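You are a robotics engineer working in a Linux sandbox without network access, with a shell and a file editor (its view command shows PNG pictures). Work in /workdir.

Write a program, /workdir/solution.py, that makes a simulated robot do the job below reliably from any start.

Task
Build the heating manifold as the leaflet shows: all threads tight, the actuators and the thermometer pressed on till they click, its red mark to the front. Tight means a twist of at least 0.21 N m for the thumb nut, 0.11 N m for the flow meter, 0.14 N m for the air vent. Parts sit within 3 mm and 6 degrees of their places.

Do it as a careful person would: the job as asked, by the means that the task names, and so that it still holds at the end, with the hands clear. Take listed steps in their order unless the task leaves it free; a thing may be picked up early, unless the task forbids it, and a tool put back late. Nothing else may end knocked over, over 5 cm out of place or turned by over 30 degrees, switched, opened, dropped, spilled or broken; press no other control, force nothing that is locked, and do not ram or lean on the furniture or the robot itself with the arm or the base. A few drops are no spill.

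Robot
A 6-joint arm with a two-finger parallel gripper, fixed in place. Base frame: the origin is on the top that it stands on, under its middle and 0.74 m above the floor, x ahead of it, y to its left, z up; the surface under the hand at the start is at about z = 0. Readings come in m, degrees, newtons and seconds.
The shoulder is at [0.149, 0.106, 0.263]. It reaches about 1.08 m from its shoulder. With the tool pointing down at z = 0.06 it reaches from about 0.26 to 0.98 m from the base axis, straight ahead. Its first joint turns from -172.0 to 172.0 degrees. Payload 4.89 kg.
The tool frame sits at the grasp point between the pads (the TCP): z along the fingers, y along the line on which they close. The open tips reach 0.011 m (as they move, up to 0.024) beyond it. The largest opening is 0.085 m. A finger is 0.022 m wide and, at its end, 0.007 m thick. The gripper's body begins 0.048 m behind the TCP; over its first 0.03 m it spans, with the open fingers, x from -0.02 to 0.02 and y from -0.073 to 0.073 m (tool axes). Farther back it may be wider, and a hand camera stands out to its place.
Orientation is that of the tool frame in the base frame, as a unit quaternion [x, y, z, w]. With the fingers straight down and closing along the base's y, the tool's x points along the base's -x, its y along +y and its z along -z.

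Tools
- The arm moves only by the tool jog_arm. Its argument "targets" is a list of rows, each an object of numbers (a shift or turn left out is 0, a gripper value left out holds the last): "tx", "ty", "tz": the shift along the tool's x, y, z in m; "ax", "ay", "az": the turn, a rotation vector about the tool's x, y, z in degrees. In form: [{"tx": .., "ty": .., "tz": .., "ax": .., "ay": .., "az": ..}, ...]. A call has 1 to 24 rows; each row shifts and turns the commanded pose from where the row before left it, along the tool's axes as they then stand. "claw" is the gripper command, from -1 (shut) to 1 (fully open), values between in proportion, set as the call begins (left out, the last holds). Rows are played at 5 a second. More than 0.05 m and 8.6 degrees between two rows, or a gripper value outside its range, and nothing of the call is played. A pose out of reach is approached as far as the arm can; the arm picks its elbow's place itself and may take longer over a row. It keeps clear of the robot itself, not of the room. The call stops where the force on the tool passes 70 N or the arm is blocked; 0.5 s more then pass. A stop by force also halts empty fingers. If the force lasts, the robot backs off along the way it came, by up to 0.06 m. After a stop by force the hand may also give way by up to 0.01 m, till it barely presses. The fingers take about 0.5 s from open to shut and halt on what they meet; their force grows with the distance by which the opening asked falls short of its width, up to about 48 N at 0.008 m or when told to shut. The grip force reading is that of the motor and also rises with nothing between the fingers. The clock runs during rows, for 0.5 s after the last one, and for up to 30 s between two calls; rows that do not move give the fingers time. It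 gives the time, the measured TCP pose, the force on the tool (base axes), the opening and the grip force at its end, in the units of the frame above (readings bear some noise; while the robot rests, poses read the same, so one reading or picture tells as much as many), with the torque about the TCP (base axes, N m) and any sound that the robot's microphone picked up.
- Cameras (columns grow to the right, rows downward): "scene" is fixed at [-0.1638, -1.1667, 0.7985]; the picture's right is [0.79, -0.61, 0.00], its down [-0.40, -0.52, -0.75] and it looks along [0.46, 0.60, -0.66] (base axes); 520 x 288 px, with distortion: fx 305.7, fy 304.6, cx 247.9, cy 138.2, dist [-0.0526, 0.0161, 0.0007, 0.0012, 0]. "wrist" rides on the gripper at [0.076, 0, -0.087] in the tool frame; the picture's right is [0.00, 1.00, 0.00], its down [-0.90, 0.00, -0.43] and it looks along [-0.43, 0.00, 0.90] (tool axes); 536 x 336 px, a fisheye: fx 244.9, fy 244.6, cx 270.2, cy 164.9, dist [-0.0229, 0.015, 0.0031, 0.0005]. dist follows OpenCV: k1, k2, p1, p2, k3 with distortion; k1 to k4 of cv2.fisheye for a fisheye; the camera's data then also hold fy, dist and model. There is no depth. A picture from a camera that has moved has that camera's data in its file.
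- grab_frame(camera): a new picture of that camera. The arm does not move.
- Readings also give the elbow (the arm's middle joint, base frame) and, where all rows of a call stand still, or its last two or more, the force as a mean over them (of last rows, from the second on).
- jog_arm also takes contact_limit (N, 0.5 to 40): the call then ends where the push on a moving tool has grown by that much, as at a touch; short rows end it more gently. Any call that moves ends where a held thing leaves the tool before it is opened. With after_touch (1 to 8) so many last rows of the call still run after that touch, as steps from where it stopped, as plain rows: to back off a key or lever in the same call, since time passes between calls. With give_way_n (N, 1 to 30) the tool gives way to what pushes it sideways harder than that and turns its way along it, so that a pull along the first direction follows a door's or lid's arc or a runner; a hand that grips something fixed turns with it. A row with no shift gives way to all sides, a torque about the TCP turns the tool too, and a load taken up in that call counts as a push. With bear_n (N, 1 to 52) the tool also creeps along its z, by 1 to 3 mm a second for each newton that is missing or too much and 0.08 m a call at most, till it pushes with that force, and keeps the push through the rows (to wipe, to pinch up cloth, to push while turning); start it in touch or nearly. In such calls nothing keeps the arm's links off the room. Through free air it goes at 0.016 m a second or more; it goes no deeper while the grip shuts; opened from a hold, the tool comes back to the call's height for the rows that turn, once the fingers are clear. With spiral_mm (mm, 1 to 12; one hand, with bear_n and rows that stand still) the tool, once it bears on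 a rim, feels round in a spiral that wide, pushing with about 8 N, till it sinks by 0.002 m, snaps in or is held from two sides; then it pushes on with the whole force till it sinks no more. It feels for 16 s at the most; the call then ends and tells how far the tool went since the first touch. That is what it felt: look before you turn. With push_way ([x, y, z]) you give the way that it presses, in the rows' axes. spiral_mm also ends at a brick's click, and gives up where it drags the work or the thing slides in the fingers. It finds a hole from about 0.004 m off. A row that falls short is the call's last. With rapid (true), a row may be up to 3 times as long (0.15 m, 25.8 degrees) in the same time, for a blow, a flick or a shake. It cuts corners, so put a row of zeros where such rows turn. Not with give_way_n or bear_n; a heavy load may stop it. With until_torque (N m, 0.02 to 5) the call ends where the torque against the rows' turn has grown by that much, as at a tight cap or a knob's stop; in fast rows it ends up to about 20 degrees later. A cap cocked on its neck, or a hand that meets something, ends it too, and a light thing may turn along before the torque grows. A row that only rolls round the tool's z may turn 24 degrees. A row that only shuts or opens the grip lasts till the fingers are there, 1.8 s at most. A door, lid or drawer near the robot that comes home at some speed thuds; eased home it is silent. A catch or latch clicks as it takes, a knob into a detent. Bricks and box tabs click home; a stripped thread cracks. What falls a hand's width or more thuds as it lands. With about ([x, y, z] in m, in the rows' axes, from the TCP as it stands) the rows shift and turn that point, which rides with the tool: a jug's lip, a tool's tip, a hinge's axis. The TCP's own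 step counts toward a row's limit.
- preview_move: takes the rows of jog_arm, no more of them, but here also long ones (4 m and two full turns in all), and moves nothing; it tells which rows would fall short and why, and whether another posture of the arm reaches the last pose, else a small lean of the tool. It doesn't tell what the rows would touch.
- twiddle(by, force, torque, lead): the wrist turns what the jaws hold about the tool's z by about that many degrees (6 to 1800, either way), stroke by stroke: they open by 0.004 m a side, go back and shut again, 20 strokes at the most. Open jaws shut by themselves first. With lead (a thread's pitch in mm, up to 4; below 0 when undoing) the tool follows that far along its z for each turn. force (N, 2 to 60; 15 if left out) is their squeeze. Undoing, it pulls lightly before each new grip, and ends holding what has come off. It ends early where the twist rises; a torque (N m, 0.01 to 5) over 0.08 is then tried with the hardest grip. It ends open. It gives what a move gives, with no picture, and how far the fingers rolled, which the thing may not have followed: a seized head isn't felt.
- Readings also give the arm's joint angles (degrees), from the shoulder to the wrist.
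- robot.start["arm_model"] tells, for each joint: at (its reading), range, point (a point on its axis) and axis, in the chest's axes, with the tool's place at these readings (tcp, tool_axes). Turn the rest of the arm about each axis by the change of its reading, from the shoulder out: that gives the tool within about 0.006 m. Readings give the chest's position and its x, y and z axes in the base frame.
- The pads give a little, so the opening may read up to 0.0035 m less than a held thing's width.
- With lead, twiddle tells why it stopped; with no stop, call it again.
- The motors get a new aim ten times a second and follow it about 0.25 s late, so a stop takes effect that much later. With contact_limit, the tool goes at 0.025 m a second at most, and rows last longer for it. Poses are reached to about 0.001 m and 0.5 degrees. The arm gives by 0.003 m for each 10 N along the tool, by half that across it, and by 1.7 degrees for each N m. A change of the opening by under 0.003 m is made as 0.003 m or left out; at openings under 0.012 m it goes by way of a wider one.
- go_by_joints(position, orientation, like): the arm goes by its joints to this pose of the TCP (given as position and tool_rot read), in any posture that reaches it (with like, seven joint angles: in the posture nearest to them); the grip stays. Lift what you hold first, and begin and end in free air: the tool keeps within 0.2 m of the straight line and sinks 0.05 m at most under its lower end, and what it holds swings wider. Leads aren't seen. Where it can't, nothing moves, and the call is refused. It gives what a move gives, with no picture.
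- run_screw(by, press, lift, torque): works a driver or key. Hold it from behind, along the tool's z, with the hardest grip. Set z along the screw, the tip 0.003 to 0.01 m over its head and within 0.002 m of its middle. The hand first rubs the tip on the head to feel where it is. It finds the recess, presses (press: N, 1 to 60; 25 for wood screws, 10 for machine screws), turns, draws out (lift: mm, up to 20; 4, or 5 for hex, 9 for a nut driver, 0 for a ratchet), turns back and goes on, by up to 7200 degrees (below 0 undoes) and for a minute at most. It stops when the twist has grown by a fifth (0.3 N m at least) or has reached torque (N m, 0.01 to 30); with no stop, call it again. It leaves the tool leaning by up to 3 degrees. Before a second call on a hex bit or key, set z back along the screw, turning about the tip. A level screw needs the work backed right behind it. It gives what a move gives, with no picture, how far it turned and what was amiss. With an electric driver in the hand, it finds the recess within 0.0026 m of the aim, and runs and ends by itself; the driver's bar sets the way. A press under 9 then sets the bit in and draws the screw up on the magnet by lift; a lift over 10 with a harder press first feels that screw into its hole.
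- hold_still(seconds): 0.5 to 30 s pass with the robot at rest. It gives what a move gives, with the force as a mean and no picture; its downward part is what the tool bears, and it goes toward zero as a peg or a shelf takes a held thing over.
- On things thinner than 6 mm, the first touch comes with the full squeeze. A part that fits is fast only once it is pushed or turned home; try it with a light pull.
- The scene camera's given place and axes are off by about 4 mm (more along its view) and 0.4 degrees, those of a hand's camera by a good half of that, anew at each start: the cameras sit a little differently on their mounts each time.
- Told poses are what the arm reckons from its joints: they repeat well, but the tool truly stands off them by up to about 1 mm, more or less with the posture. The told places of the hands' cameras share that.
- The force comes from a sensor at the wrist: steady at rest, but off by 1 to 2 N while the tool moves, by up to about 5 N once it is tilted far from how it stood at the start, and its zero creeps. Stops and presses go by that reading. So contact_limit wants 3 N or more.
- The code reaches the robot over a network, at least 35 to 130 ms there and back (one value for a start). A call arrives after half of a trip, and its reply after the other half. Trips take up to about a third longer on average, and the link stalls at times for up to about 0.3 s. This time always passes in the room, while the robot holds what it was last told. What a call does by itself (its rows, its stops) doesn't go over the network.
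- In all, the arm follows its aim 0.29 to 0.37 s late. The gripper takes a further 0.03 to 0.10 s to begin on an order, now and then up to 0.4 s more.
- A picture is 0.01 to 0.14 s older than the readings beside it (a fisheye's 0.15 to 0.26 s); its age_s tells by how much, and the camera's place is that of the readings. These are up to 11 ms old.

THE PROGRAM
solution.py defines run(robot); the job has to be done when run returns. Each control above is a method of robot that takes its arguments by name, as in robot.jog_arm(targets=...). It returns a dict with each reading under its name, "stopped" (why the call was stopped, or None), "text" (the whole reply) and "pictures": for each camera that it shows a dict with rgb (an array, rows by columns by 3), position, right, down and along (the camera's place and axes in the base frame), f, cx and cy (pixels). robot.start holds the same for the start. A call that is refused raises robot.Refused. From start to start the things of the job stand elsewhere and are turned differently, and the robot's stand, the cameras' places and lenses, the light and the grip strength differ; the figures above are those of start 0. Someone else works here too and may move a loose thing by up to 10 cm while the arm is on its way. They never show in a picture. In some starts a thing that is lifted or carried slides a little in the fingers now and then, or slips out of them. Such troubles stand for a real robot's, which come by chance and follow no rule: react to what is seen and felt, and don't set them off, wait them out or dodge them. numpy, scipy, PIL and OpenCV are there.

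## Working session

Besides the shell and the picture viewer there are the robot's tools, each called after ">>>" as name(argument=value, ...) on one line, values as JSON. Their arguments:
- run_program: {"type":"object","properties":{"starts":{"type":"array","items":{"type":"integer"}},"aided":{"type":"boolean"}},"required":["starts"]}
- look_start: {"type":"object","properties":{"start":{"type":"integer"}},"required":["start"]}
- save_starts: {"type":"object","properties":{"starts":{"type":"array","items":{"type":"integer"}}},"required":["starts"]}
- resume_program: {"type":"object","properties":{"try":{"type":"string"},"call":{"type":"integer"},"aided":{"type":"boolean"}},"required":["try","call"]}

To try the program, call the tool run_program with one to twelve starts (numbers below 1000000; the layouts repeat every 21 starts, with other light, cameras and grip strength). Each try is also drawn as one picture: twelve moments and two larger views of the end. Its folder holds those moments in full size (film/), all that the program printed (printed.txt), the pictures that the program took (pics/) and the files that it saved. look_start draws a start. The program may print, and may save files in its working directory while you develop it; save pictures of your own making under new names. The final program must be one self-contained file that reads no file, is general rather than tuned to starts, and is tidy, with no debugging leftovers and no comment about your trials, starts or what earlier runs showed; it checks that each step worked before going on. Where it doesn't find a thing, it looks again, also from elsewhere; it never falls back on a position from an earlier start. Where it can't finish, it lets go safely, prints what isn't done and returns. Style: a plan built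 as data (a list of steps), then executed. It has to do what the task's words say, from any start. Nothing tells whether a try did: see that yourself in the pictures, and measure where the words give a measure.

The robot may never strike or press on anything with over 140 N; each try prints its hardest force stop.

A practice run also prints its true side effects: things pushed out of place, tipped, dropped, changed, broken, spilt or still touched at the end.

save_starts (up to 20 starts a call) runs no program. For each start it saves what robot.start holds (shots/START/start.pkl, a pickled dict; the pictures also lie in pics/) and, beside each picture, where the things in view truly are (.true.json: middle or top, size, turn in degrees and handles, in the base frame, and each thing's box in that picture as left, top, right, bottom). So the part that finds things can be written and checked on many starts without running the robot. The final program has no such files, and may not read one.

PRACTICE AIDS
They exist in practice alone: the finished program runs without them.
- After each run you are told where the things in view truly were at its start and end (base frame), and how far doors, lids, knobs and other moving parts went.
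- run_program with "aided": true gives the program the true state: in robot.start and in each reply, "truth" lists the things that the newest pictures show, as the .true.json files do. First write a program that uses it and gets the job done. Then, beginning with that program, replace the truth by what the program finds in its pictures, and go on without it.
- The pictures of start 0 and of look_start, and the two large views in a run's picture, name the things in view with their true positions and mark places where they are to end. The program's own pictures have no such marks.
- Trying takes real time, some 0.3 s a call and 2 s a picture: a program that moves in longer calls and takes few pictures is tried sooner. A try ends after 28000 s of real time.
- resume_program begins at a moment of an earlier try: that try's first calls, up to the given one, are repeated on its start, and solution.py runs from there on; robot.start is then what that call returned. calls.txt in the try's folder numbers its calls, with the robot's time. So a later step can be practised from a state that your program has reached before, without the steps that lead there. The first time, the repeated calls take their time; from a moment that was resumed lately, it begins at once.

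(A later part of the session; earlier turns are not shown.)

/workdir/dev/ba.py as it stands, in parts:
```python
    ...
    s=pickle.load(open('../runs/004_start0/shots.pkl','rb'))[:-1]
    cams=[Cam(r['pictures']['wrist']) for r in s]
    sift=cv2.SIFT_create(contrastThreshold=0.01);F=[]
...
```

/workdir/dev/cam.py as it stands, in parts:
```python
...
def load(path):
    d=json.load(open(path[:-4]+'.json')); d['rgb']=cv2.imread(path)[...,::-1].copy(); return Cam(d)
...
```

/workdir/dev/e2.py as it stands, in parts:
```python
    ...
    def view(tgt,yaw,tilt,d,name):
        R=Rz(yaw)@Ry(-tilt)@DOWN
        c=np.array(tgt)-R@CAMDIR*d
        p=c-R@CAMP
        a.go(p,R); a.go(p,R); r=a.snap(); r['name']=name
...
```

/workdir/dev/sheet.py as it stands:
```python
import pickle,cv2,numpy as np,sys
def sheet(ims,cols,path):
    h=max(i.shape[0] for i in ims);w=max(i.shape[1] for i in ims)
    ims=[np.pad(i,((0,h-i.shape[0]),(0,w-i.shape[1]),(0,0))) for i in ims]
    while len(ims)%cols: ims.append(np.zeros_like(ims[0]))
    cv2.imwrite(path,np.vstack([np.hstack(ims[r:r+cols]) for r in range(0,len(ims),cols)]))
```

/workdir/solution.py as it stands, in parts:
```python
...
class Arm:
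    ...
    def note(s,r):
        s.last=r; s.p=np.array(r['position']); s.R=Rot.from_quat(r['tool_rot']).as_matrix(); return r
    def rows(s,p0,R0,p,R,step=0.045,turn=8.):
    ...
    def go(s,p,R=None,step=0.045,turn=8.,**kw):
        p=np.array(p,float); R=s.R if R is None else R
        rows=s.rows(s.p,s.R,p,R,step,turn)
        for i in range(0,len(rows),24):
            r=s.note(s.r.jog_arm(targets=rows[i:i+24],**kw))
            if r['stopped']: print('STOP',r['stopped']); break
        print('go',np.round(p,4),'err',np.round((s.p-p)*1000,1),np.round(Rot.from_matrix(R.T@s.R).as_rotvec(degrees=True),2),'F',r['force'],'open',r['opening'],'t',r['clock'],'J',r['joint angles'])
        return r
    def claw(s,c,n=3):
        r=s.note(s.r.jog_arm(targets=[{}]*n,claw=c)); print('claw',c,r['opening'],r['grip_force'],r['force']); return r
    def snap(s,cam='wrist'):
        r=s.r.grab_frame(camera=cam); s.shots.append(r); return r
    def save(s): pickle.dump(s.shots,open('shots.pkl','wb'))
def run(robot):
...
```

View /workdir/v/m0.png

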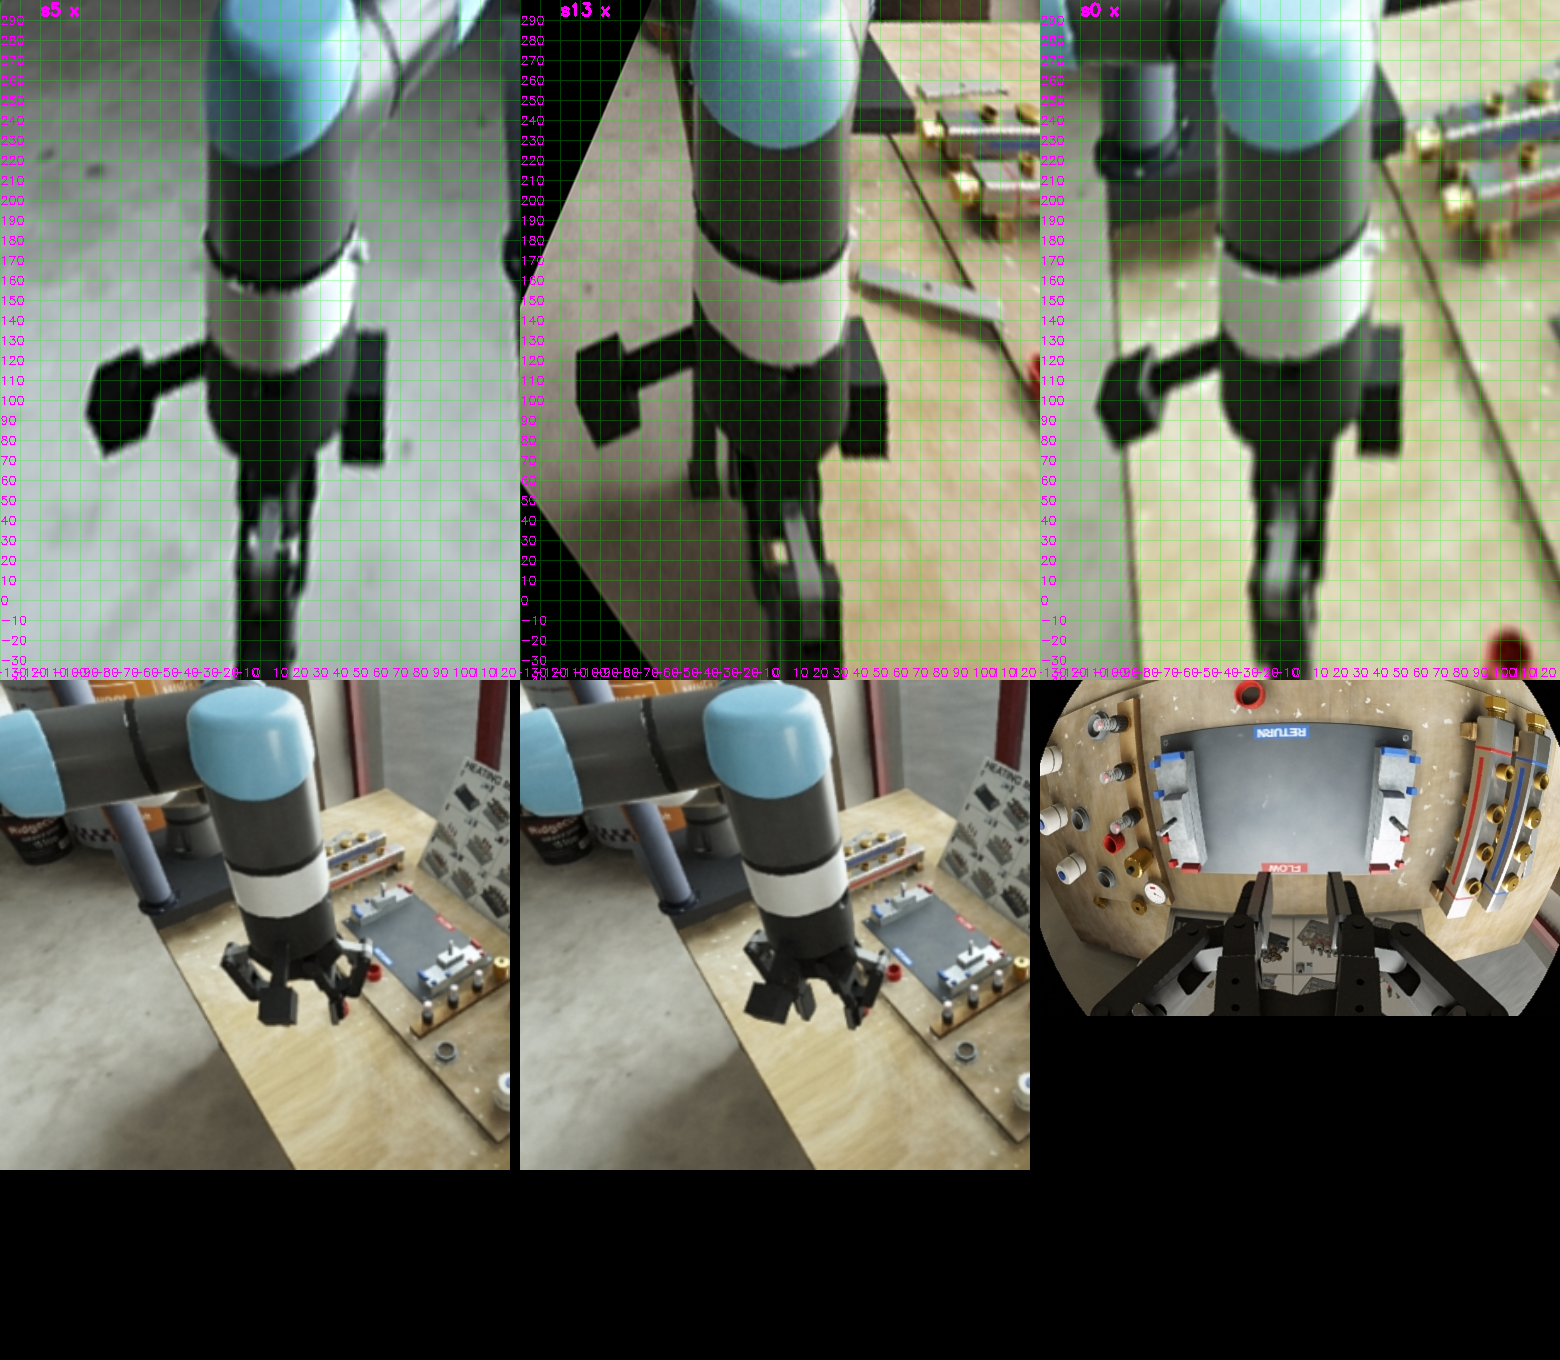

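```bash
cd /workdir; cat > dev/base.py <<'EOF'
import numpy as np, cv2, pickle, math
from scipy.spatial.transform import Rotation as Rot
def Rz(d): return Rot.from_euler('z',d,degrees=True).as_matrix()
def Ry(d): return Rot.from_euler('y',d,degrees=True).as_matrix()
def Rx(d): return Rot.from_euler('x',d,degrees=True).as_matrix()
DOWN=np.diag([-1.,1,-1])
def down(yaw): return Rz(yaw)@DOWN
CAMP=np.array([0.076,0,-0.087])*1000
def tip(w): return 11.5+math.sqrt(57.5**2-(w/2-5.5)**2)-44
SKIP=('clock','position','tool_rot','force','moment','opening','grip_force','joint angles','elbow','joints allow','chest','mean force')
class Arm:
    def __init__(s,robot):
        s.r=robot; s.note(robot.start); s.shots=[]; s.sync()
    def sync(s): s.cp,s.cR=s.p.copy(),s.R.copy()
    def note(s,r,tag=None):
        s.last=r; s.p=np.array(r['position'])*1000; s.R=Rot.from_quat(r['tool_rot']).as_matrix()
        if tag: print(tag,np.round(s.p,1),'yaw %.0f'%np.degrees(np.arctan2(-s.R[1,0],-s.R[0,0])),'F',r.get('mean force',r['force']),'M',r['moment'],'w %.1f'%(r['opening']*1000),r['grip_force'],'t',r['clock'],'|',' ; '.join(l for l in r['text'].split('\n') if not l.startswith(SKIP)).replace('the force on the tool changed by as much as was asked; the commanded pose now lies on the row\'s line, as far along as the tool got','touch'))
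        return r
    def rows(s,p0,R0,p,R,step=45,turn=8.):
        rv=Rot.from_matrix(R0.T@R).as_rotvec(degrees=True)
        n=max(1,int(math.ceil(max(np.linalg.norm(p-p0)/step,np.linalg.norm(rv)/turn))))
        out=[];Rk=R0;dR=Rot.from_rotvec(rv/n,degrees=True).as_matrix()
        for k in range(n):
            t=Rk.T@(p-p0)/n/1000; out.append(dict(zip(('tx','ty','tz','ax','ay','az'),map(float,[*t,*(rv/n)])))); Rk=Rk@dR
        return out
    def go(s,p,R=None,step=45,turn=8.,tag=None,**kw):
        p=np.array(p,float); R=s.cR if R is None else R
        rows=s.rows(s.cp,s.cR,p,R,step,turn)
        s.cp,s.cR=p,R
        for i in range(0,len(rows),24):
            r=s.r.jog_arm(targets=rows[i:i+24],**kw); s.note(r,tag or (r['stopped'] and 'STOP'))
            if r['stopped']: s.cp=s.p.copy(); break
        return r
    def fine(s,p,R=None):
        R=s.cR if R is None else R
        s.go(p,R); s.note(s.r.jog_arm(targets=[{}]))
        if np.linalg.norm(s.p-p)>0.8 or Rot.from_matrix(s.R.T@R).magnitude()>0.005: s.sync(); s.go(p,R)
    def up(s,z,**kw): return s.go([s.cp[0],s.cp[1],z],**kw)
    def touch(s,z,lim=4,tag='touch'): return s.up(z,contact_limit=lim,tag=tag)
    def claw(s,w,n=3,tag=None):
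        return s.note(s.r.jog_arm(targets=[{}]*n,claw=max(-1,w/42.5-1)),tag)
    def call(s,name,tag,**kw):
        r=s.note(getattr(s.r,name)(**kw),tag); s.sync(); return r
    def snap(s,name='',cam='wrist'):
        r=s.r.grab_frame(camera=cam); r['name']=name; r['state']={k:v for k,v in s.last.items() if k not in('pictures','truth')}; s.shots.append(r); return r
    def save(s): pickle.dump(s.shots,open('shots.pkl','wb'))
    def pick(s,x,y,ztip,w,yaw,name,zs=160,extra=16,squeeze=0):
        s.go([x,y,zs],down(yaw),claw=(w+extra)/42.5-1); s.fine([x,y,ztip+tip(w)+40],down(yaw)); s.snap(name+' pre')
        s.touch(ztip+tip(w),5,'down'); s.claw(squeeze,tag='grip '+name); s.up(zs,tag='lift'); s.snap(name+' held')
    def over(s,x,y,z,yaw,name,zs=160):
        s.go([x,y,zs],down(yaw)); s.fine([x,y,z],down(yaw)); s.note(s.last,'over'); s.snap(name+' over')
    def leave(s,w,name,zs=160):
        s.claw(w,tag='open'); s.snap(name+' left'); s.up(zs); s.sync()
def tell(r,*names):
    for t in r['truth']:
        if t['name'] in names: print('   TRUE',t['name'],t['centre'],t['yaw'],t['tilt'],t['foot_top_z'])
EOF
cat > dev/e4.py <<'EOF'
def run(robot):
    a=Arm(robot)
    for y,x,n in ((-275,365,'flow bar'),(-195,275,'return bar')):
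        a.pick(326,y,48,34,0,n,zs=190); a.over(x,-515,48+6+tip(34)+25,-90,n,zs=190); a.touch(48+6+tip(34)-3,6); a.leave(50,n); tell(a.snap(n),n)
    for (x,y,yaw,zt,ys) in ((237,-115,0,14,-395),(382,-81,26,13.5,-635)):
        n='clamp strap'
        a.pick(x,y,zt,24,yaw,n); a.over(320,ys,102+tip(24),0,n); a.touch(65+tip(24),5); a.leave(40,n); tell(a.snap(n),n)
    n='thumb nut'
    a.pick(487,-779,15,30,-90,n); a.over(320,-395,108+tip(30),-90,n); a.touch(80+tip(30),4); a.snap('nut on')
    a.call('twiddle','tw',by=360,force=15,torque=0.26,lead=1.25); tell(a.snap('nut 1'),n)
    a.call('twiddle','tw',by=720,force=15,torque=0.26,lead=1.25); tell(a.snap('nut 2'),n)
    a.save()
EOF
cat dev/base.py dev/e4.py > solution.py
```

```text
(no output)
```

>>> run_program(starts=[0], aided=true)

```text
start 0: the program ran to its end; ended at 120 s after 96 calls; force stops 0; side effects: mf base is still touched; picture: runs/006_start0/film.png
truly, at the start (base frame, m): flow bar middle [0.318, -0.275, 0.052], turned 0.0 degrees; return bar middle [0.318, -0.195, 0.051], turned 0.0 degrees; clamp strap middle [0.237, -0.115, 0.019], turned -90.0 degrees; clamp strap middle [0.382, -0.081, 0.013], turned -64.0 degrees; lock ring middle [0.193, -0.552, 0.023], turned 102.0 degrees; adapter ring middle [0.19, -0.779, 0.018], turned -78.0 degrees; lock ring middle [0.097, -0.58, 0.011], turned -179.0 degrees; adapter ring middle [0.325, -0.863, 0.018], turned -94.0 degrees; lock ring middle [0.363, -0.782, 0.023], turned 124.0 degrees; adapter ring middle [0.436, -0.843, 0.018], turned -141.0 degrees; thumb nut middle [0.501, -0.904, 0.01], turned -91.0 degrees; thumb nut middle [0.487, -0.779, 0.02], turned 124.0 degrees; flow meter middle [0.2, -0.715, 0.05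], turned -90.0 degrees; valve actuator middle [0.214, -0.907, 0.038], turned -12.0 degrees; flow meter middle [0.26, -0.715, 0.05], turned -90.0 degrees; valve actuator middle [0.313, -0.928, 0.038], turned -128.0 degrees
truly, at the end (base frame, m): flow bar middle [0.368, -0.511, 0.058], turned -91.0 degrees; return bar middle [0.278, -0.51, 0.057], turned -91.0 degrees; clamp strap middle [0.237, -0.115, 0.019], turned -90.0 degrees; clamp strap middle [0.321, -0.635, 0.076], turned -90.0 degrees; lock ring middle [0.193, -0.552, 0.023], turned 102.0 degrees; adapter ring middle [0.19, -0.779, 0.018], turned -78.0 degrees; lock ring middle [0.097, -0.58, 0.011], turned -179.0 degrees; adapter ring middle [0.325, -0.863, 0.018], turned -94.0 degrees; lock ring middle [0.363, -0.782, 0.023], turned 124.0 degrees; adapter ring middle [0.436, -0.843, 0.018], turned -141.0 degrees; thumb nut middle [0.501, -0.904, 0.01], turned -91.0 degrees; thumb nut middle [0.324, -0.383, 0.056], turned 8.0 degrees; flow meter middle [0.2, -0.715, 0.05], turned -90.0 degrees; valve actuator middle [0.214, -0.907, 0.038], turned -12.0 degrees; flow meter middle [0.26, -0.715, 0.05], turned -90.0 degrees; valve actuator middle [0.313, -0.928, 0.038], turned -128.0 degrees
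 160.1] yaw -1 F [-0.04, -0.26, -0.75] M [0.05, -0.04, 0.0] w 0.0 33.0 t 49.1 | 
lift [ 237.7 -119.5  282. ] yaw -1 F [-0.2, 0.0, -1.1] M [-0.01, -0.03, -0.01] w 0.0 33.6 t 50.4 | 
over [ 319.8 -395.4  126.9] yaw -0 F [-0.3, 0.1, -0.2] M [-0.02, -0.03, 0.01] w 0.0 33.3 t 55.4 | 
touch [ 319.8 -395.3  116.7] yaw -0 F [-0.1, 0.7, 1.8] M [0.0, 0.02, 0.02] w 0.0 33.2 t 57.0 | stopped in row 1: touch
open [ 320.1 -395.4  117.4] yaw -0 F [-0.21, 2.04, 1.28] M [0.0, 0.05, -0.02] w 40.8 0.1 t 58.6 | 
   TRUE clamp strap [0.237, -0.115, 0.019] -90.0 0 [0.012, 0.025]
   TRUE clamp strap [0.382, -0.081, 0.013] -64.0 6 [0.0, 0.027]
down [382.  -80.9  38. ] yaw 26 F [0.3, -0.3, -0.3] M [0.04, 0.05, 0.02] w 39.9 0.1 t 67.1 | 
grip clamp strap [382.  -80.9  38.1] yaw 26 F [-0.19, -0.17, 0.3] M [0.05, 0.02, 0.0] w 24.0 47.6 t 68.5 | 
lift [381.2 -81.5 159.5] yaw 26 F [-0.1, -0.1, -2.0] M [0.01, -0.02, -0.01] w 24.0 47.8 t 69.8 | 
over [ 320.6 -634.9  126.6] yaw 0 F [0.1, -0.3, -1.8] M [0.05, 0.03, 0.0] w 24.0 47.7 t 75.7 | 
touch [ 320.2 -635.5  119.1] yaw 0 F [0.4, -0.3, -1.0] M [0.04, 0.05, 0.0] w 24.0 47.8 t 77.1 | stopped in row 1: touch
open [ 319.3 -635.   118.9] yaw 0 F [0.8, -0.56, -0.22] M [0.03, 0.08, 0.01] w 40.5 0.0 t 78.9 | 
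   TRUE clamp strap [0.237, -0.115, 0.019] -90.0 0 [0.012, 0.025]
   TRUE clamp strap [0.321, -0.637, 0.076] -89.0 0 [0.069, 0.082]
down [ 486.7 -778.6   39.5] yaw -90 F [0.1, -0.3, -0.1] M [0.03, 0.02, 0.0] w 46.4 0.1 t 88.0 | 
grip thumb nut [ 486.7 -778.6   39.5] yaw -90 F [-0.01, -0.25, 0.0] M [0.03, 0.01, 0.0] w 28.7 47.5 t 89.5 | 
lift [ 486.9 -779.2  160.4] yaw -90 F [0.2, -0.3, -1.0] M [0.04, 0.03, -0.02] w 28.7 47.5 t 90.7 | 
over [ 320.7 -395.3  132.1] yaw -90 F [0.6, -0.1, -0.8] M [0.0, 0.1, 0.0] w 28.7 47.5 t 96.2 | 
touch [ 320.4 -395.2  124.9] yaw -90 F [0.0, -0.2, -1.3] M [0.02, 0.0, 0.0] w 27.2 47.3 t 97.5 | stopped in row 1: touch
tw [ 317.7 -397.2  122.6] yaw -40 F [0.0, 0.17, 0.26] M [0.01, -0.01, 0.0] w 0.0 30.3 t 117.9 | fingers rolled: 130.0 ; strokes: 2 ; stopped: the grip shut on nothing
   TRUE thumb nut [0.501, -0.904, 0.01] -91.0 18 [-0.002, 0.023]
   TRUE thumb nut [0.324, -0.383, 0.056] 8.0 90 [0.036, 0.075]
tw [ 317.7 -397.2  122.6] yaw -40 F [-0.02, -0.11, -0.25] M [0.02, 0.02, 0.0] w 0.0 29.9 t 120.1 | fingers rolled: 0.0 ; strokes: 0 ; stopped: the jaws are shut, and hold nothing
   TRUE thumb nut [0.501, -0.904, 0.01] -91.0 18 [-0.002, 0.023]
   TRUE thumb nut [0.324, -0.383, 0.056] 8.0 90 [0.036, 0.075]
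```

```bash
cd /workdir; cat runs/006_start0/printed.txt | head -24
```

```text
down [ 326.3 -275.6   72. ] yaw 0 F [-0.1, 0.0, -0.1] M [0.0, 0.0, 0.01] w 50.3 0.0 t 6.9 | 
grip flow bar [ 326.3 -275.6   72. ] yaw 0 F [0.09, 0.1, 0.06] M [-0.1, 0.19, -0.02] w 36.0 47.0 t 8.3 | 
lift [ 326.6 -275.6  189.5] yaw 0 F [-0.5, -0.2, -6.3] M [0.03, -0.1, -0.01] w 36.0 47.8 t 9.6 | 
over [ 365.4 -515.5  102.8] yaw -90 F [0.0, -0.1, -5.6] M [0.0, -0.01, 0.0] w 36.0 47.8 t 15.5 | 
touch [ 365.1 -516.5   81.7] yaw -90 F [-0.3, -0.5, -5.4] M [-0.03, -0.07, 0.02] w 36.0 47.4 t 17.4 | stopped in row 1: touch
open [ 365.1 -516.3   81.7] yaw -90 F [-0.13, 0.08, -1.04] M [-0.03, 0.0, 0.0] w 50.3 0.1 t 18.9 | 
   TRUE flow bar [0.365, -0.511, 0.058] -90.0 0 [0.023, 0.093]
down [ 326.3 -194.7   71.8] yaw -0 F [-0.4, -0.6, -0.5] M [0.09, -0.05, 0.01] w 50.3 0.0 t 28.1 | 
grip return bar [ 326.1 -194.5   71.9] yaw -0 F [-0.17, 0.36, 0.05] M [-0.02, -0.4, 0.17] w 36.0 47.8 t 29.6 | 
lift [ 326.5 -195.   189.2] yaw -0 F [-0.2, 0.1, -6.9] M [-0.02, -0.02, -0.02] w 36.0 47.4 t 30.8 | 
over [ 275.2 -515.2  103.1] yaw -90 F [-0.3, 0.3, -6.2] M [-0.05, -0.03, -0.01] w 36.0 47.8 t 36.7 | 
touch [ 275.  -516.2   81.8] yaw -90 F [0.1, -2.0, -5.9] M [0.02, -0.01, 0.0] w 36.0 48.2 t 38.6 | stopped in row 1: touch
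open [ 274.9 -514.7   82.1] yaw -90 F [0.09, -0.34, -1.6] M [-0.01, 0.04, 0.0] w 50.3 0.1 t 40.0 | 
   TRUE return bar [0.275, -0.511, 0.057] -90.0 0 [0.023, 0.09]
down [ 237.7 -119.7  160.1] yaw -1 F [-0.1, -0.2, -0.7] M [0.03, -0.02, 0.0] w 40.5 0.0 t 47.7 | out of reach, approached as far as the arm can: row 1 (row 1: the arm would meet the robot's body; short by 0.04 m and 0.0 degrees)
grip clamp strap [ 237.7 -119.7  160.1] yaw -1 F [-0.04, -0.26, -0.75] M [0.05, -0.04, 0.0] w 0.0 33.0 t 49.1 | 
lift [ 237.7 -119.5  282. ] yaw -1 F [-0.2, 0.0, -1.1] M [-0.01, -0.03, -0.01] w 0.0 33.6 t 50.4 | 
over [ 319.8 -395.4  126.9] yaw -0 F [-0.3, 0.1, -0.2] M [-0.02, -0.03, 0.01] w 0.0 33.3 t 55.4 | 
touch [ 319.8 -395.3  116.7] yaw -0 F [-0.1, 0.7, 1.8] M [0.0, 0.02, 0.02] w 0.0 33.2 t 57.0 | stopped in row 1: touch
open [ 320.1 -395.4  117.4] yaw -0 F [-0.21, 2.04, 1.28] M [0.0, 0.05, -0.02] w 40.8 0.1 t 58.6 | 
   TRUE clamp strap [0.237, -0.115, 0.019] -90.0 0 [0.012, 0.025]
   TRUE clamp strap [0.382, -0.081, 0.013] -64.0 6 [0.0, 0.027]
down [382.  -80.9  38. ] yaw 26 F [0.3, -0.3, -0.3] M [0.04, 0.05, 0.02] w 39.9 0.1 t 67.1 | 
grip clamp strap [382.  -80.9  38.1] yaw 26 F [-0.19, -0.17, 0.3] M [0.05, 0.02, 0.0] w 24.0 47.6 t 68.5 | 
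```

```bash
cd /workdir/dev; cat > show.py <<'EOF'
import sys,glob,re
from sheet import *
def show(run,pats,cols=4,crop=(60,300,150,390),sc=1.6,out='../v/m0.png'):
    s=pickle.load(open(glob.glob(f'../runs/{run}*/shots.pkl')[0],'rb'));ims=[]
    for i,r in enumerate(s):
        if (isinstance(pats,str) and re.search(pats,r['name'])) or (not isinstance(pats,str) and i in pats):
            im=list(r['pictures'].values())[0]['rgb'][...,::-1][crop[0]:crop[1],crop[2]:crop[3]]
            im=cv2.resize(im,None,fx=sc,fy=sc,interpolation=cv2.INTER_CUBIC); cv2.putText(im,f"{i} {r['name']}",(5,18),0,0.55,(255,0,255),2); ims.append(im)
    sheet(ims,cols,out)
EOF
python3 -c "
from show import *
show('006',[2,3,4,16,17,18,20,21,22,23,24,25])"
```

```text
(no output)
```

View /workdir/v/m0.png

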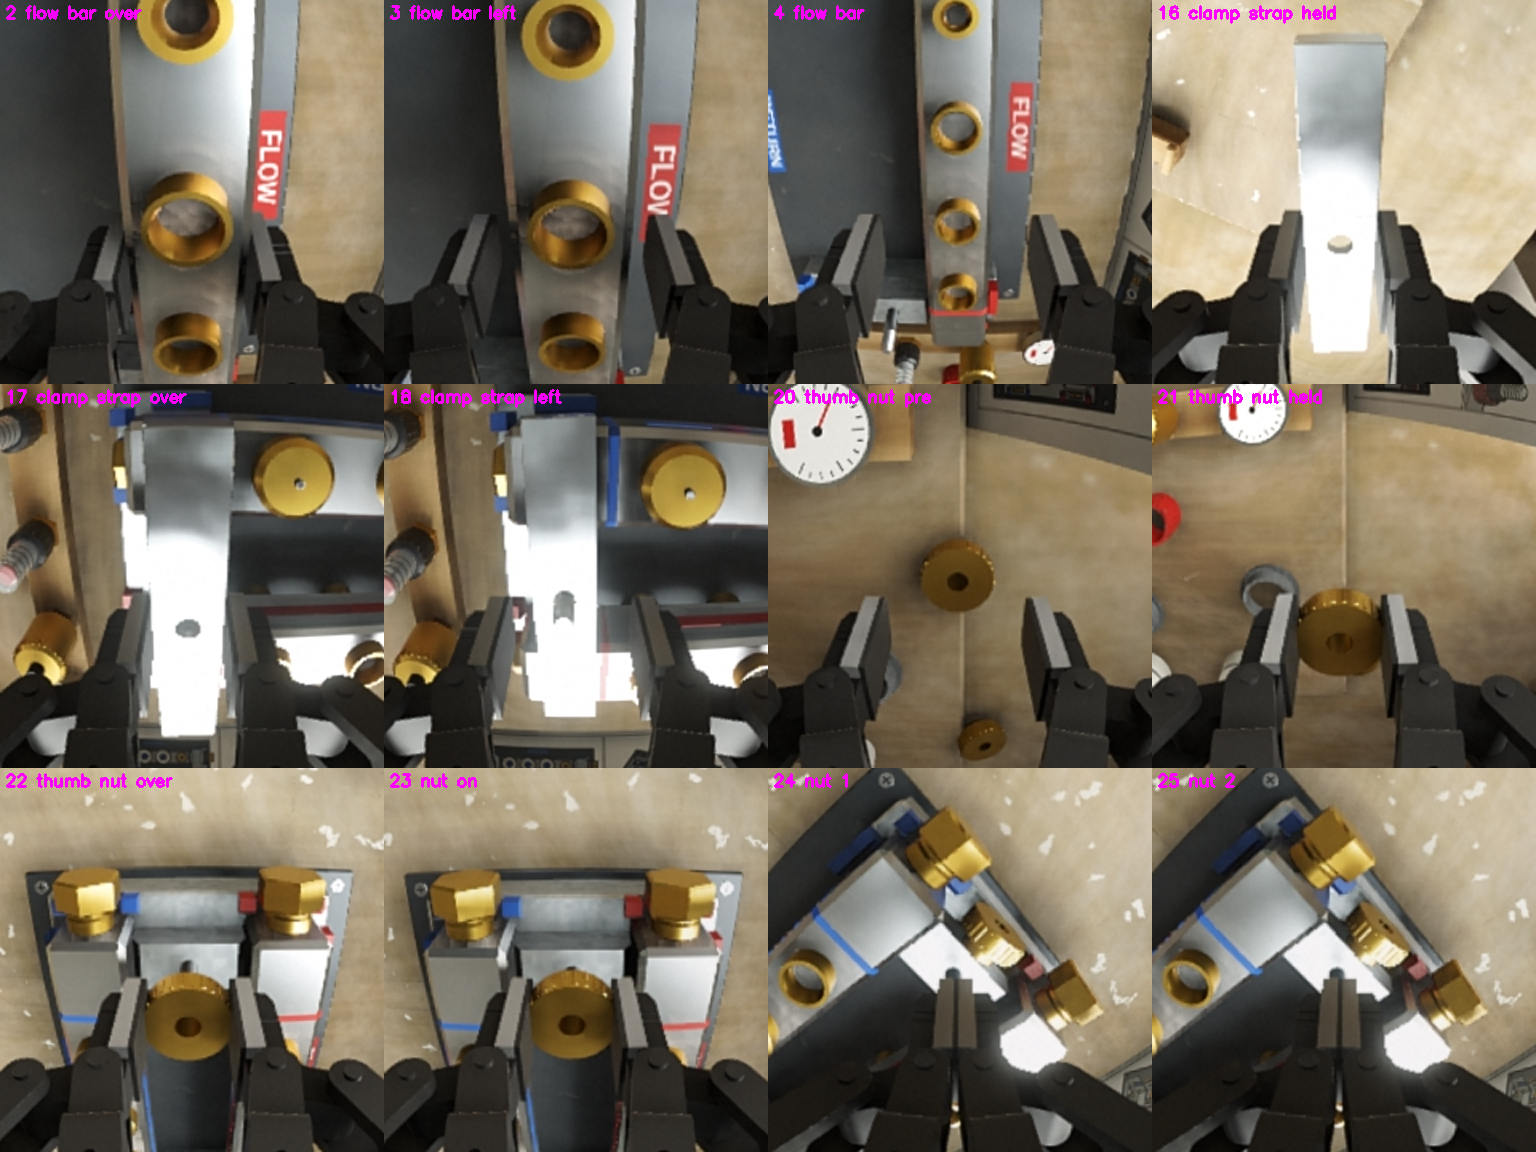

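```bash
mkdir -p /workdir/src; cd /workdir/src; cat > 10_geometry.py <<'EOF'
# ---------------------------------------------------------------- geometry
# Lengths are in mm and angles in degrees. A pose is a 4 x 4 matrix.

X, Y, Z = np.eye(3)


def unit(v):
    return v / np.maximum(np.linalg.norm(v, axis=-1, keepdims=True), 1e-9)


def wrap(angle):
    return (angle + 180.0) % 360.0 - 180.0


def turn(vector):
    """Rotation matrix of a rotation vector."""
    return cv2.Rodrigues(np.radians(np.asarray(vector, float)))[0]


def turn_of(R):
    return Rotation.from_matrix(R).as_rotvec(degrees=True)


def angle_between(a, b):
    return math.degrees(math.acos(np.clip(unit(a) @ unit(b), -1, 1)))


def swing(a, b):
    """The least rotation that takes direction a to direction b."""
    axis = np.cross(a, b)
    if np.linalg.norm(axis) < 1e-9:
        axis = np.cross(a, X if abs(unit(a)[0]) < 0.9 else Y)
    return turn(unit(axis) * angle_between(a, b))


def heading(v):
    return math.degrees(math.atan2(v[1], v[0]))


def pose(p=(0, 0, 0), R=None):
    T = np.eye(4)
    T[:3, 3] = p
    if R is not None:
        T[:3, :3] = R
    return T


def flat(x, y, z, yaw=0.0):
    return pose((x, y, z), turn(Z * yaw))


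def inverse(T):
    return pose(-T[:3, :3].T @ T[:3, 3], T[:3, :3].T)


def apply(T, points):
    return np.asarray(points, float) @ T[:3, :3].T + T[:3, 3]


def shifted(T, shift):
    return pose(T[:3, 3] + shift, T[:3, :3])


def nudged(T, step):
    """T after a shift and a turn about its own origin, both in the outer frame's axes."""
    return pose(T[:3, 3] + step[:3], turn(step[3:6]) @ T[:3, :3])


def spread(a, b, gap):
    """Evenly spaced values strictly between a and b."""
    n = max(1, round(abs(b - a) / gap))
    return a + (np.arange(n) + 0.5) * (b - a) / n


def slab(origin, rays, low, high):
    """Where rays enter and leave the layer low..high of one coordinate."""
    rays = np.where(np.abs(rays) < 1e-9, 1e-9, rays)
    a, b = (low - origin) / rays, (high - origin) / rays
    return np.minimum(a, b), np.maximum(a, b)


class Block:
    """A box. With drawn=False it hides and blocks things but lends no edges to a fit."""

    def __init__(self, xs, ys, zs, paint=None, drawn=True, at=None):
        self.low = np.array([min(xs), min(ys), min(zs)], float)
        self.high = np.array([max(xs), max(ys), max(zs)], float)
        self.paint, self.drawn = paint, drawn
        self.at = np.eye(4) if at is None else at

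    def distance(self, points):
        out = np.maximum(self.low - points, points - self.high)
        return np.linalg.norm(np.maximum(out, 0), axis=-1) + np.minimum(out.max(-1), 0)

    def entry(self, eye, rays, shrink):
        shrink = np.minimum(shrink, (self.high - self.low) / 2)
        near, far = slab(eye, rays, self.low + shrink, self.high - shrink)
        near, far = near.max(-1), far.min(-1)
        return np.where((near < far) & (far > 0), near, np.inf)

    def edges(self, eye, gap):
        points, tangents = [], []
        for k in range(3):
            if self.high[k] - self.low[k] < 2:
                continue
            along = spread(self.low[k] + 0.7, self.high[k] - 0.7, gap)
            i, j = (k + 1) % 3, (k + 2) % 3
            for a in {self.low[i], self.high[i]}:
                for b in {self.low[j], self.high[j]}:
                    line = np.empty((len(along), 3))
                    line[:, k], line[:, i], line[:, j] = along, a, b
                    points.append(line)
                    tangents.append(np.tile(np.eye(3)[k], (len(along), 1)))
        return np.vstack(points), np.vstack(tangents)

    def skin(self, gap):
        ticks = [np.linspace(a, b, max(2, math.ceil((b - a) / gap) + 1)) for a, b in zip(self.low, self.high)]
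        grid = np.stack(np.meshgrid(*ticks), -1).reshape(-1, 3)
        return grid[self.distance(grid) > -1e-6]


class Round:
    """A cylinder or tube along z. rims tells which of its two ends show as edges."""

    def __init__(self, radius, zs, paint=None, bore=0.0, rims=(True, True), drawn=True, at=None):
        self.radius, self.bore, self.zs = radius, bore, zs
        self.low, self.high = np.array([-radius, -radius, zs[0]]), np.array([radius, radius, zs[1]])
        self.paint, self.rims, self.drawn = paint, rims, drawn
        self.at = np.eye(4) if at is None else at

    def distance(self, points):
        side = np.hypot(points[..., 0], points[..., 1]) - self.radius
        end = np.maximum(self.zs[0] - points[..., 2], points[..., 2] - self.zs[1])
        return np.hypot(np.maximum(side, 0), np.maximum(end, 0)) + np.minimum(np.maximum(side, end), 0)

    def entry(self, eye, rays, shrink):
        a = rays[:, 0] ** 2 + rays[:, 1] ** 2 + 1e-12
        middle = -(rays[:, :2] @ eye[:2]) / a
        miss = eye[:2] @ eye[:2] - a * middle ** 2
        near, far = slab(eye[2], rays[:, 2], self.zs[0] + shrink, self.zs[1] - shrink)
        half = np.sqrt(np.maximum((self.radius - shrink) ** 2 - miss, 0) / a)
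        near, far = np.maximum(near, middle - half), np.minimum(far, middle + half)
        if self.bore:
            half = np.sqrt(np.maximum((self.bore + shrink) ** 2 - miss, 0) / a)
            near = np.where(np.abs(near - middle) < half, middle + half, near)
        return np.where((near < far) & (far > 0), near, np.inf)

    def edges(self, eye, gap):
        points, tangents = [np.empty((0, 3))], [np.empty((0, 3))]
        for z, shows in zip(self.zs, self.rims):
            for radius in (self.radius, self.bore):
                if shows and radius:
                    a = spread(0, 2 * np.pi, min(gap / radius, 0.4))
                    points.append(np.c_[radius * np.cos(a), radius * np.sin(a), np.full(len(a), z)])
                    tangents.append(np.c_[-np.sin(a), np.cos(a), 0 * a])
        off = math.hypot(eye[0], eye[1])
        if off > self.radius + 1 and self.zs[1] - self.zs[0] > 2.5:
            zs = spread(*self.zs, gap)
            for side in (-1, 1):
                a = math.atan2(eye[1], eye[0]) + side * math.acos(self.radius / off)
                points.append(np.c_[np.tile([self.radius * math.cos(a), self.radius * math.sin(a)], (len(zs), 1)), zs])
                tangents.append(np.tile(Z, (len(zs), 1)))
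        return np.vstack(points), np.vstack(tangents)

    def skin(self, gap):
        a = spread(0, 2 * np.pi, min(gap / self.radius, 0.5))
        zs = np.linspace(*self.zs, max(2, math.ceil((self.zs[1] - self.zs[0]) / gap) + 1))
        return np.vstack([np.c_[self.radius * np.cos(a), self.radius * np.sin(a), np.full(len(a), z)] for z in zs])


def placed(solids, T, drawn=True):
    """Copies of the solids, carried along by T."""
    out = [copy.copy(solid) for solid in solids]
    for solid in out:
        solid.at, solid.drawn = T @ solid.at, solid.drawn and drawn
    return out


def skin_of(solids, gap):
    return np.vstack([apply(solid.at, solid.skin(gap)) for solid in solids])


def first_hit(solids, eye, rays, shrink=0.0):
    """For each ray, how far off the first solid is and its index (-1 for none)."""
    depth, index = np.full(len(rays), np.inf), np.full(len(rays), -1)
    for k, solid in enumerate(solids):
        R = solid.at[:3, :3]
        t = solid.entry((eye - solid.at[:3, 3]) @ R, rays @ R, shrink)
        index[t < depth] = k
        depth = np.minimum(depth, t)
    return depth, index


def clearance(points, solids, enough=30.0):
    """The least distance from the points to the solids, up to enough."""
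    low, high = points.min(0), points.max(0)
    middle, size = (low + high) / 2, np.linalg.norm(high - low) / 2
    for solid in solids:
        R, p = solid.at[:3, :3], solid.at[:3, 3]
        if solid.distance((middle - p) @ R) - size < enough:
            enough = min(enough, solid.distance((points - p) @ R).min())
    return enough
EOF
cat > 00_head.py <<'EOF'
"""Builds the heating manifold as its leaflet shows."""
import copy
import itertools
import math

import cv2
import numpy as np
from scipy.spatial.transform import Rotation

EOF
cat > 30_vision.py <<'EOF'
# ---------------------------------------------------------------- seeing

class View:
    """A picture with its camera. mount corrects the camera's told place, in the camera's axes."""

    def __init__(self, picture, mount=None, tool=None, opening=None):
        self.rgb = picture["rgb"]
        u, _, v = np.linalg.svd(np.array([picture["right"], picture["down"], picture["along"]], float).T)
        self.told = pose(np.array(picture["position"]) * 1000, u @ v)
        self.focal = np.array([picture["f"], picture.get("fy", picture["f"])], float)
        self.centre = np.array([picture["cx"], picture["cy"]], float)
        self.lens = np.array(picture.get("dist", np.zeros(5)), float)
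        self.fisheye = picture.get("model") == "fisheye"
        self.tool = tool
        self.remount(np.eye(4) if mount is None else mount)
        colour = self.rgb.astype(np.float32)
        light = colour @ np.float32([0.3, 0.55, 0.15])
        self.tones = np.dstack([light, 1.2 * (colour[..., 0] - light), colour[..., 2] - light])
        self.usable = self._usable(opening)

    def remount(self, mount):
        self.T = self.told @ mount
        self.eye = self.T[:3, 3]

    def _usable(self, opening):
        """Pixels that show the room, not the lens's rim or the hand."""
        mask = np.zeros(self.rgb.shape[:2], np.uint8)
        mask[3:-3, 3:-3] = 1
        if self.fisheye:
            v, u = np.indices(mask.shape)
            mask[np.hypot(u - self.centre[0], v - self.centre[1]) > 1.04 * self.focal[0]] = 0
        if opening is not None:
            hand = np.zeros_like(mask)
            for solid in hand_solids(opening, with_camera=False):
                corners = self.project(apply(self.tool @ solid.at, solid.skin(12)))
                cv2.fillConvexPoly(hand, cv2.convexHull(np.round(corners).astype(np.int32)), 1)
            mask[cv2.dilate(hand, np.ones((5, 5), np.uint8)) > 0] = 0
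        return mask

    def project(self, points, T=None):
        T = self.T if T is None else T
        x, y, z = np.moveaxis((points - T[:3, 3]) @ T[:3, :3], -1, 0)
        k = self.lens
        if self.fisheye:
            r = np.hypot(x, y) + 1e-9
            a = np.minimum(np.arctan2(r, z), 1.5)
            a2 = a * a
            scale = a * (1 + a2 * (k[0] + a2 * (k[1] + a2 * (k[2] + a2 * k[3])))) / r
            u, v = x * scale, y * scale
        else:
            x, y = np.clip(x / np.maximum(z, 1), -2, 2), np.clip(y / np.maximum(z, 1), -2, 2)
            r2 = x * x + y * y
            scale = 1 + r2 * (k[0] + r2 * (k[1] + r2 * k[4]))
            u = x * scale + 2 * k[2] * x * y + k[3] * (r2 + 2 * x * x)
            v = y * scale + 2 * k[3] * x * y + k[2] * (r2 + 2 * y * y)
        return np.stack([u, v], -1) * self.focal + self.centre

    def rays(self, pixels):
        plain = ((np.asarray(pixels, float) - self.centre) / self.focal).reshape(-1, 1, 2)
        undo = cv2.fisheye.undistortPoints if self.fisheye else cv2.undistortPoints
        plain = undo(plain, np.eye(3), self.lens).reshape(-1, 2)
        return unit(np.c_[plain, np.ones(len(plain))]) @ self.T[:3, :3].T

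    def at_height(self, pixels, z):
        rays = self.rays(pixels)
        return self.eye + rays * (z - self.eye[2]) / rays[:, 2:]

    def sample(self, image, pixels):
        """The image's values at an array of pixel positions (0 outside)."""
        where = np.asarray(pixels, np.float32).reshape(-1, 2)
        count = len(where)
        where = np.vstack([where, np.zeros((-count % 512 or 512, 2), np.float32)]).reshape(-1, 512, 2)
        values = cv2.remap(image, where, None, cv2.INTER_LINEAR)
        return values.reshape(-1, *image.shape[2:])[:count].reshape(*np.shape(pixels)[:-1], *image.shape[2:])

    def shows(self, points):
        return self.sample(self.usable, self.project(points)) > 0


class Outline:
    """The edges of a model that one view should show, and how strong the picture's edges are near them."""
    STEP = 0.5

    def __init__(self, view, solids, T, reach, gap, cover=()):
        self.view = view
        eye = apply(inverse(T), view.eye)
        points, tangents = [], []
        for solid in solids:
            if solid.drawn:
                p, t = solid.edges(apply(inverse(solid.at), eye), gap)
                points.append(apply(solid.at, p))
                tangents.append(t @ solid.at[:3, :3].T)
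        points, tangents = np.vstack(points), np.vstack(tangents)
        self.keep = keep = np.flatnonzero(view.shows(apply(T, points)))
        rays, depth = unit(points[keep] - eye), np.linalg.norm(points[keep] - eye, axis=1)
        seen = first_hit(solids, eye, rays, 0.15)[0] > depth - 0.5
        seen &= first_hit(cover, view.eye, rays @ T[:3, :3].T, -1.0)[0] > depth - 4
        self.keep = keep = keep[seen]
        self.points = points[keep]
        self.pixels = view.project(apply(T, self.points))
        along = unit(view.project(apply(T, self.points + 0.1 * tangents[keep])) - self.pixels)
        self.normals = along[:, ::-1] * (1, -1)
        self.offsets = np.arange(-reach, reach + 0.01, self.STEP)
        across = np.arange(-reach - 0.5, reach + 0.51, self.STEP)
        grid = self.pixels[:, None] + across[:, None] * self.normals[:, None]
        tones = sum(view.sample(view.tones, grid + side * along[:, None]) for side in (-1, 0, 1)) / 3
        self.change = np.linalg.norm(tones[:, 2:] - tones[:, :-2], axis=-1) / (tones[:, 1:-1, 0] + 60)
        self.change *= view.sample(view.usable, grid[:, 1:-1])

    def misses(self, T, camera=None):
        """How far, across the edges, the model at T lies from where this outline was drawn."""
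        return np.sum((self.view.project(apply(T, self.points), camera) - self.pixels) * self.normals, -1)

    def peaks(self):
        """The picture's edges on each normal: their offsets and weights (0 where there is none)."""
        before, here, after = self.change[:, :-2], self.change[:, 1:-1], self.change[:, 2:]
        bend = np.minimum(before - 2 * here + after, -1e-6)
        offsets = self.offsets[1:-1] + self.STEP * np.clip(0.5 * (before - after) / bend, -0.5, 0.5)
        return offsets, (here > before) * (here >= after) * here ** 2 / (here ** 2 + 0.05 ** 2)

    def matches(self, misses, width):
        """The edge that each point is drawn to from where it lies now, and the weight of that match."""
        offsets, weights = self.peaks()
        weights = weights * np.exp(-0.5 * ((offsets - misses[:, None]) / width) ** 2)
        rows, best = np.arange(len(weights)), weights.argmax(1)
        return offsets[rows, best], weights[rows, best]


def solve(outlines, misses_of, sigma, widths, start=None):
    """Finds the parameters that lay the outlines on the pictures' edges.

    misses_of(x) gives each outline's misses; sigma is how far each parameter may be from start."""
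    sigma = np.asarray(sigma, float)
    free = np.flatnonzero(sigma)
    start = np.zeros(len(sigma)) if start is None else start
    x, now = np.zeros(len(sigma)), np.concatenate(misses_of(np.zeros(len(sigma))))
    slopes = np.stack([(np.concatenate(misses_of(np.eye(len(sigma))[k] * 0.05)) - now) / 0.05 for k in free], 1)
    for width in widths:
        misses = misses_of(x)
        found = [outline.matches(m, width) for outline, m in zip(outlines, misses)]
        errors = np.concatenate([f[0] for f in found]) - np.concatenate(misses)
        weights = np.concatenate([f[1] for f in found])
        prior = sigma[free] ** -2.0
        normal = slopes.T @ (weights[:, None] * slopes) + np.diag(prior)
        x[free] += np.linalg.solve(normal, slopes.T @ (weights * errors) - prior * (x - start)[free])
    return x
EOF
cat > 20_models.py <<'EOF'
def tip_reach(opening):
    """How far the finger tips reach beyond the TCP."""
    return math.sqrt(57.5 ** 2 - (opening / 2 - 5.5) ** 2) - 32.7


def hand_solids(opening, with_camera=True):
    """The hand in the tool frame."""
    y, tip = opening / 2, tip_reach(opening)
    solids = [Block((-20, 20), (-38, 38), (-80, -48))]
    for s in (-1, 1):
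        solids += [Block((-11, 11), (s * y, s * (y + 7.5)), (tip - 38, tip)),
                   Block((-8, 8), (s * y, s * (y + 14)), (tip - 38, tip - 17)),
                   Block((-19, 19), (s * y, s * (y + 16)), (-50, tip - 38)),
                   Block((-14, 14), (s * y, s * (y + 32)), (tip - 60, tip - 42)),
                   Block((-19, 19), (s * 20, s * max(66, y + 32)), (-92, tip - 58))]
    if with_camera:
        solids += [Round(40, (-290, -78)), Block((62, 100), (-20, 20), (-120, -80)), Block((-58, -35), (-22, 22), (-128, -82))]
    return solids
EOF
cd ../dev; cat > lib.py <<'EOF'
import glob,pickle,sys,time,os
for _f in sorted(glob.glob('/workdir/src/*.py')): exec(compile(open(_f).read(),_f,'exec'))
from sheet import sheet
def shots(run): return pickle.load(open(sorted(glob.glob(f'/workdir/runs/{run}*/shots.pkl'))[0],'rb'))
def mkview(r,mount=None):
    st=r.get('state'); pic=r['pictures']['wrist']
    if st: return View(pic,mount,pose(np.array(st['position'])*1000,Rotation.from_quat(st['tool_rot']).as_matrix()),st['opening']*1000)
    v=View(pic); cam=pose((76,0,-87),np.array([[0,1,0],[-.9019,0,-.432],[-.432,0,.9019]]).T)
    return View(pic,mount,v.told@inverse(cam),85)
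def draw(view,items,sc=3,crop=None,cover=(),mask=False,gap=1.5,title=None,pad=15):
    im=view.rgb[...,::-1].copy()
    if mask: im[view.usable==0]=im[view.usable==0]//2+np.uint8([80,0,0])
    im=cv2.resize(im,None,fx=sc,fy=sc,interpolation=cv2.INTER_CUBIC); allp=[]
    for solids,T in items:
        o=Outline(view,solids,T,2,gap,cover); w=o.matches(np.zeros(len(o.points)),0.7)[1]; allp.append(o.pixels)
        for p,k in zip(o.pixels,w): cv2.circle(im,tuple(np.round((p+.5)*sc-.5).astype(int)),1,(0,255,0) if k>0.4 else (255,0,255),-1)
    if crop=='auto':
        a=np.vstack(allp) if allp else []
        if len(a)==0: return np.zeros((10,10,3),np.uint8)
        lo=np.maximum(a.min(0)-pad,0).astype(int);hi=(a.max(0)+pad).astype(int); crop=(lo[1],hi[1],lo[0],hi[0])
    if crop: im=im[int(crop[0]*sc):int(crop[1]*sc),int(crop[2]*sc):int(crop[3]*sc)].copy()
    if title: cv2.putText(im,title,(3,14),0,0.5,(0,255,255),1)
    return im
def fitdims(views,model,P,free,sig=2.0,gap=1.5,cams=0.3,rounds=((5,(2.5,2,1.5)),(3,(1.5,1,1)),(2,(0.8,0.7,0.6))),mount=False,verbose=True):
    """model(P)-> solids in base frame"""
    P=dict(P);n=len(free);I=np.eye(4)
    def pts(solids,v):
        return [apply(s.at,s.edges(apply(inverse(s.at),v.eye),g)[0]) for s,g in solids]
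    for reach,widths in rounds:
        S=model(P); outs=[Outline(v,S,I,reach,gap) for v in views]
        # per-parameter displacement of samples, with counts held fixed
        import builtins
        g=globals(); old=g['spread']; disp=[]
        for v,o in zip(views,outs):
            counts=[]
            def rec(a,b,gp):
                r=old(a,b,gp); counts.append(len(r)); return r
            g['spread']=rec; p0=np.vstack(pts([(s,gap) for s in S if s.drawn],v)); d=[]
            for k in free:
                it=iter(counts)
                def rep(a,b,gp):
                    m=next(it); return a+(np.arange(m)+.5)*(b-a)/m
                g['spread']=rep; Q=dict(P);Q[k]+=1e-3
                d.append((np.vstack(pts([(s,gap) for s in model(Q) if s.drawn],v))-p0)[o.keep]/1e-3)
            disp.append(np.array(d).reshape(n,-1,3))
        g['spread']=old
        def cam(v,i,x): return v.T@nudged(I,x[n:n+6])@nudged(I,np.r_[x[n+6+3*i:n+9+3*i],0,0,0])
        def misses(x):
            return [np.sum((v.project(o.points+np.tensordot(x[:n],d,1),cam(v,i,x))-o.pixels)*o.normals,-1) for i,(v,o,d) in enumerate(zip(views,outs,disp))]
        x=solve(outs,misses,[sig]*n+([2,2,2,.3,.3,.3] if mount else [0]*6)+[cams/5]*3*len(views),widths)
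        for k,d in zip(free,x): P[k]+=d
        for i,v in enumerate(views): v.T=cam(v,i,x); v.eye=v.T[:3,3]
    if verbose: print({k:round(float(P[k]),2) for k in free})
    return P
EOF
cat > fit1.py <<'EOF'
from lib import *
s=shots('004');M=nudged(np.eye(4),np.array([2.0,-1.73,-2.6,-0.1,-0.05,0.03]))
V=[mkview(s[i],M) for i in (5,6,7,8,9,10,11,12,4,0)]
def model(P):
    S=[Block((-P['px'],P['px']),(-P['py'],P['py']),(12,16))]
    for e in(-1,1):
        S+=[Block((e*P['l0'],e*P['l1']),(-P['ly'],P['ly']),(16,16))]
        S+=[Block((-P['bx'],P['bx']),(e*P['by0'],e*P['by1']),(16,P['bz']))]
        S+=[Block((-P['cx'],P['cx']),(e*P['by0'],e*P['cy1']),(P['bz'],P['cz']))]
        S+=[Round(P['sr'],(P['cz'],P['sz']),at=pose((0,e*P['sy'],0)))]
        for f in(-1,1):
            S+=[Block((f*P['o0'],f*P['o1']),(e*P['by0'],e*P['cy1']),(P['bz'],P['oz']))]
            for a,b in (('e0','e1'),('e2','e3')):
                S+=[Block((f*P[a],f*P[b]),(e*P['ey0'],e*P['ey1']),(P['bz'],P['ez']))]
    return placed(S,flat(P['x'],P['y'],0,P['yaw']))
P=dict(x=320,y=-515,yaw=0,px=95,py=155,l0=77,l1=92,ly=31,bx=72,by0=108.5,by1=148,bz=42,cx=26,cy1=134,cz=62,sr=4,sz=97,sy=122,o0=64,o1=73,oz=52,e0=25,e1=32,e2=58,e3=65,ey0=141,ey1=149,ez=50)
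P=fitdims(V,model,P,list(P),mount=True)
P=fitdims(V,model,P,list(P),mount=True)
for v in V[:3]: print(np.round((inverse(v.told)@v.T)[:3,3],2),np.round(turn_of((inverse(v.told)@v.T)[:3,:3]),2))
sheet([draw(V[i],[(model(P),np.eye(4))],crop=(20,200,140,400),mask=True) for i in (0,2,4,6)],2,'../v/m0.png')
EOF
python3 fit1.py
```

```text
{'x': 319.91, 'y': -515.93, 'yaw': -0.04, 'px': 94.21, 'py': 154.37, 'l0': 76.77, 'l1': 91.27, 'ly': 30.89, 'bx': 71.66, 'by0': 108.08, 'by1': 149.32, 'bz': 41.47, 'cx': 26.02, 'cy1': 131.95, 'cz': 61.5, 'sr': 3.87, 'sz': 96.89, 'sy': 119.85, 'o0': 63.84, 'o1': 72.28, 'oz': 52.62, 'e0': 24.1, 'e1': 31.43, 'e2': 58.6, 'e3': 65.94, 'ey0': 140.75, 'ey1': 149.99, 'ez': 50.74}
{'x': 319.89, 'y': -516.62, 'yaw': -0.02, 'px': 94.24, 'py': 153.59, 'l0': 76.81, 'l1': 91.33, 'ly': 30.09, 'bx': 71.73, 'by0': 107.29, 'by1': 148.51, 'bz': 41.36, 'cx': 26.0, 'cy1': 131.14, 'cz': 61.57, 'sr': 3.88, 'sz': 96.77, 'sy': 119.15, 'o0': 63.91, 'o1': 72.3, 'oz': 52.66, 'e0': 24.06, 'e1': 31.5, 'e2': 58.58, 'e3': 66.04, 'ey0': 140.7, 'ey1': 149.06, 'ez': 51.07}
[ 1.65 -1.57 -2.64] [-0.07  0.12  0.03]
[ 1.21 -1.92 -2.7 ] [-0.07  0.12  0.03]
[ 0.96 -1.71 -2.42] [-0.07  0.12  0.03]
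```

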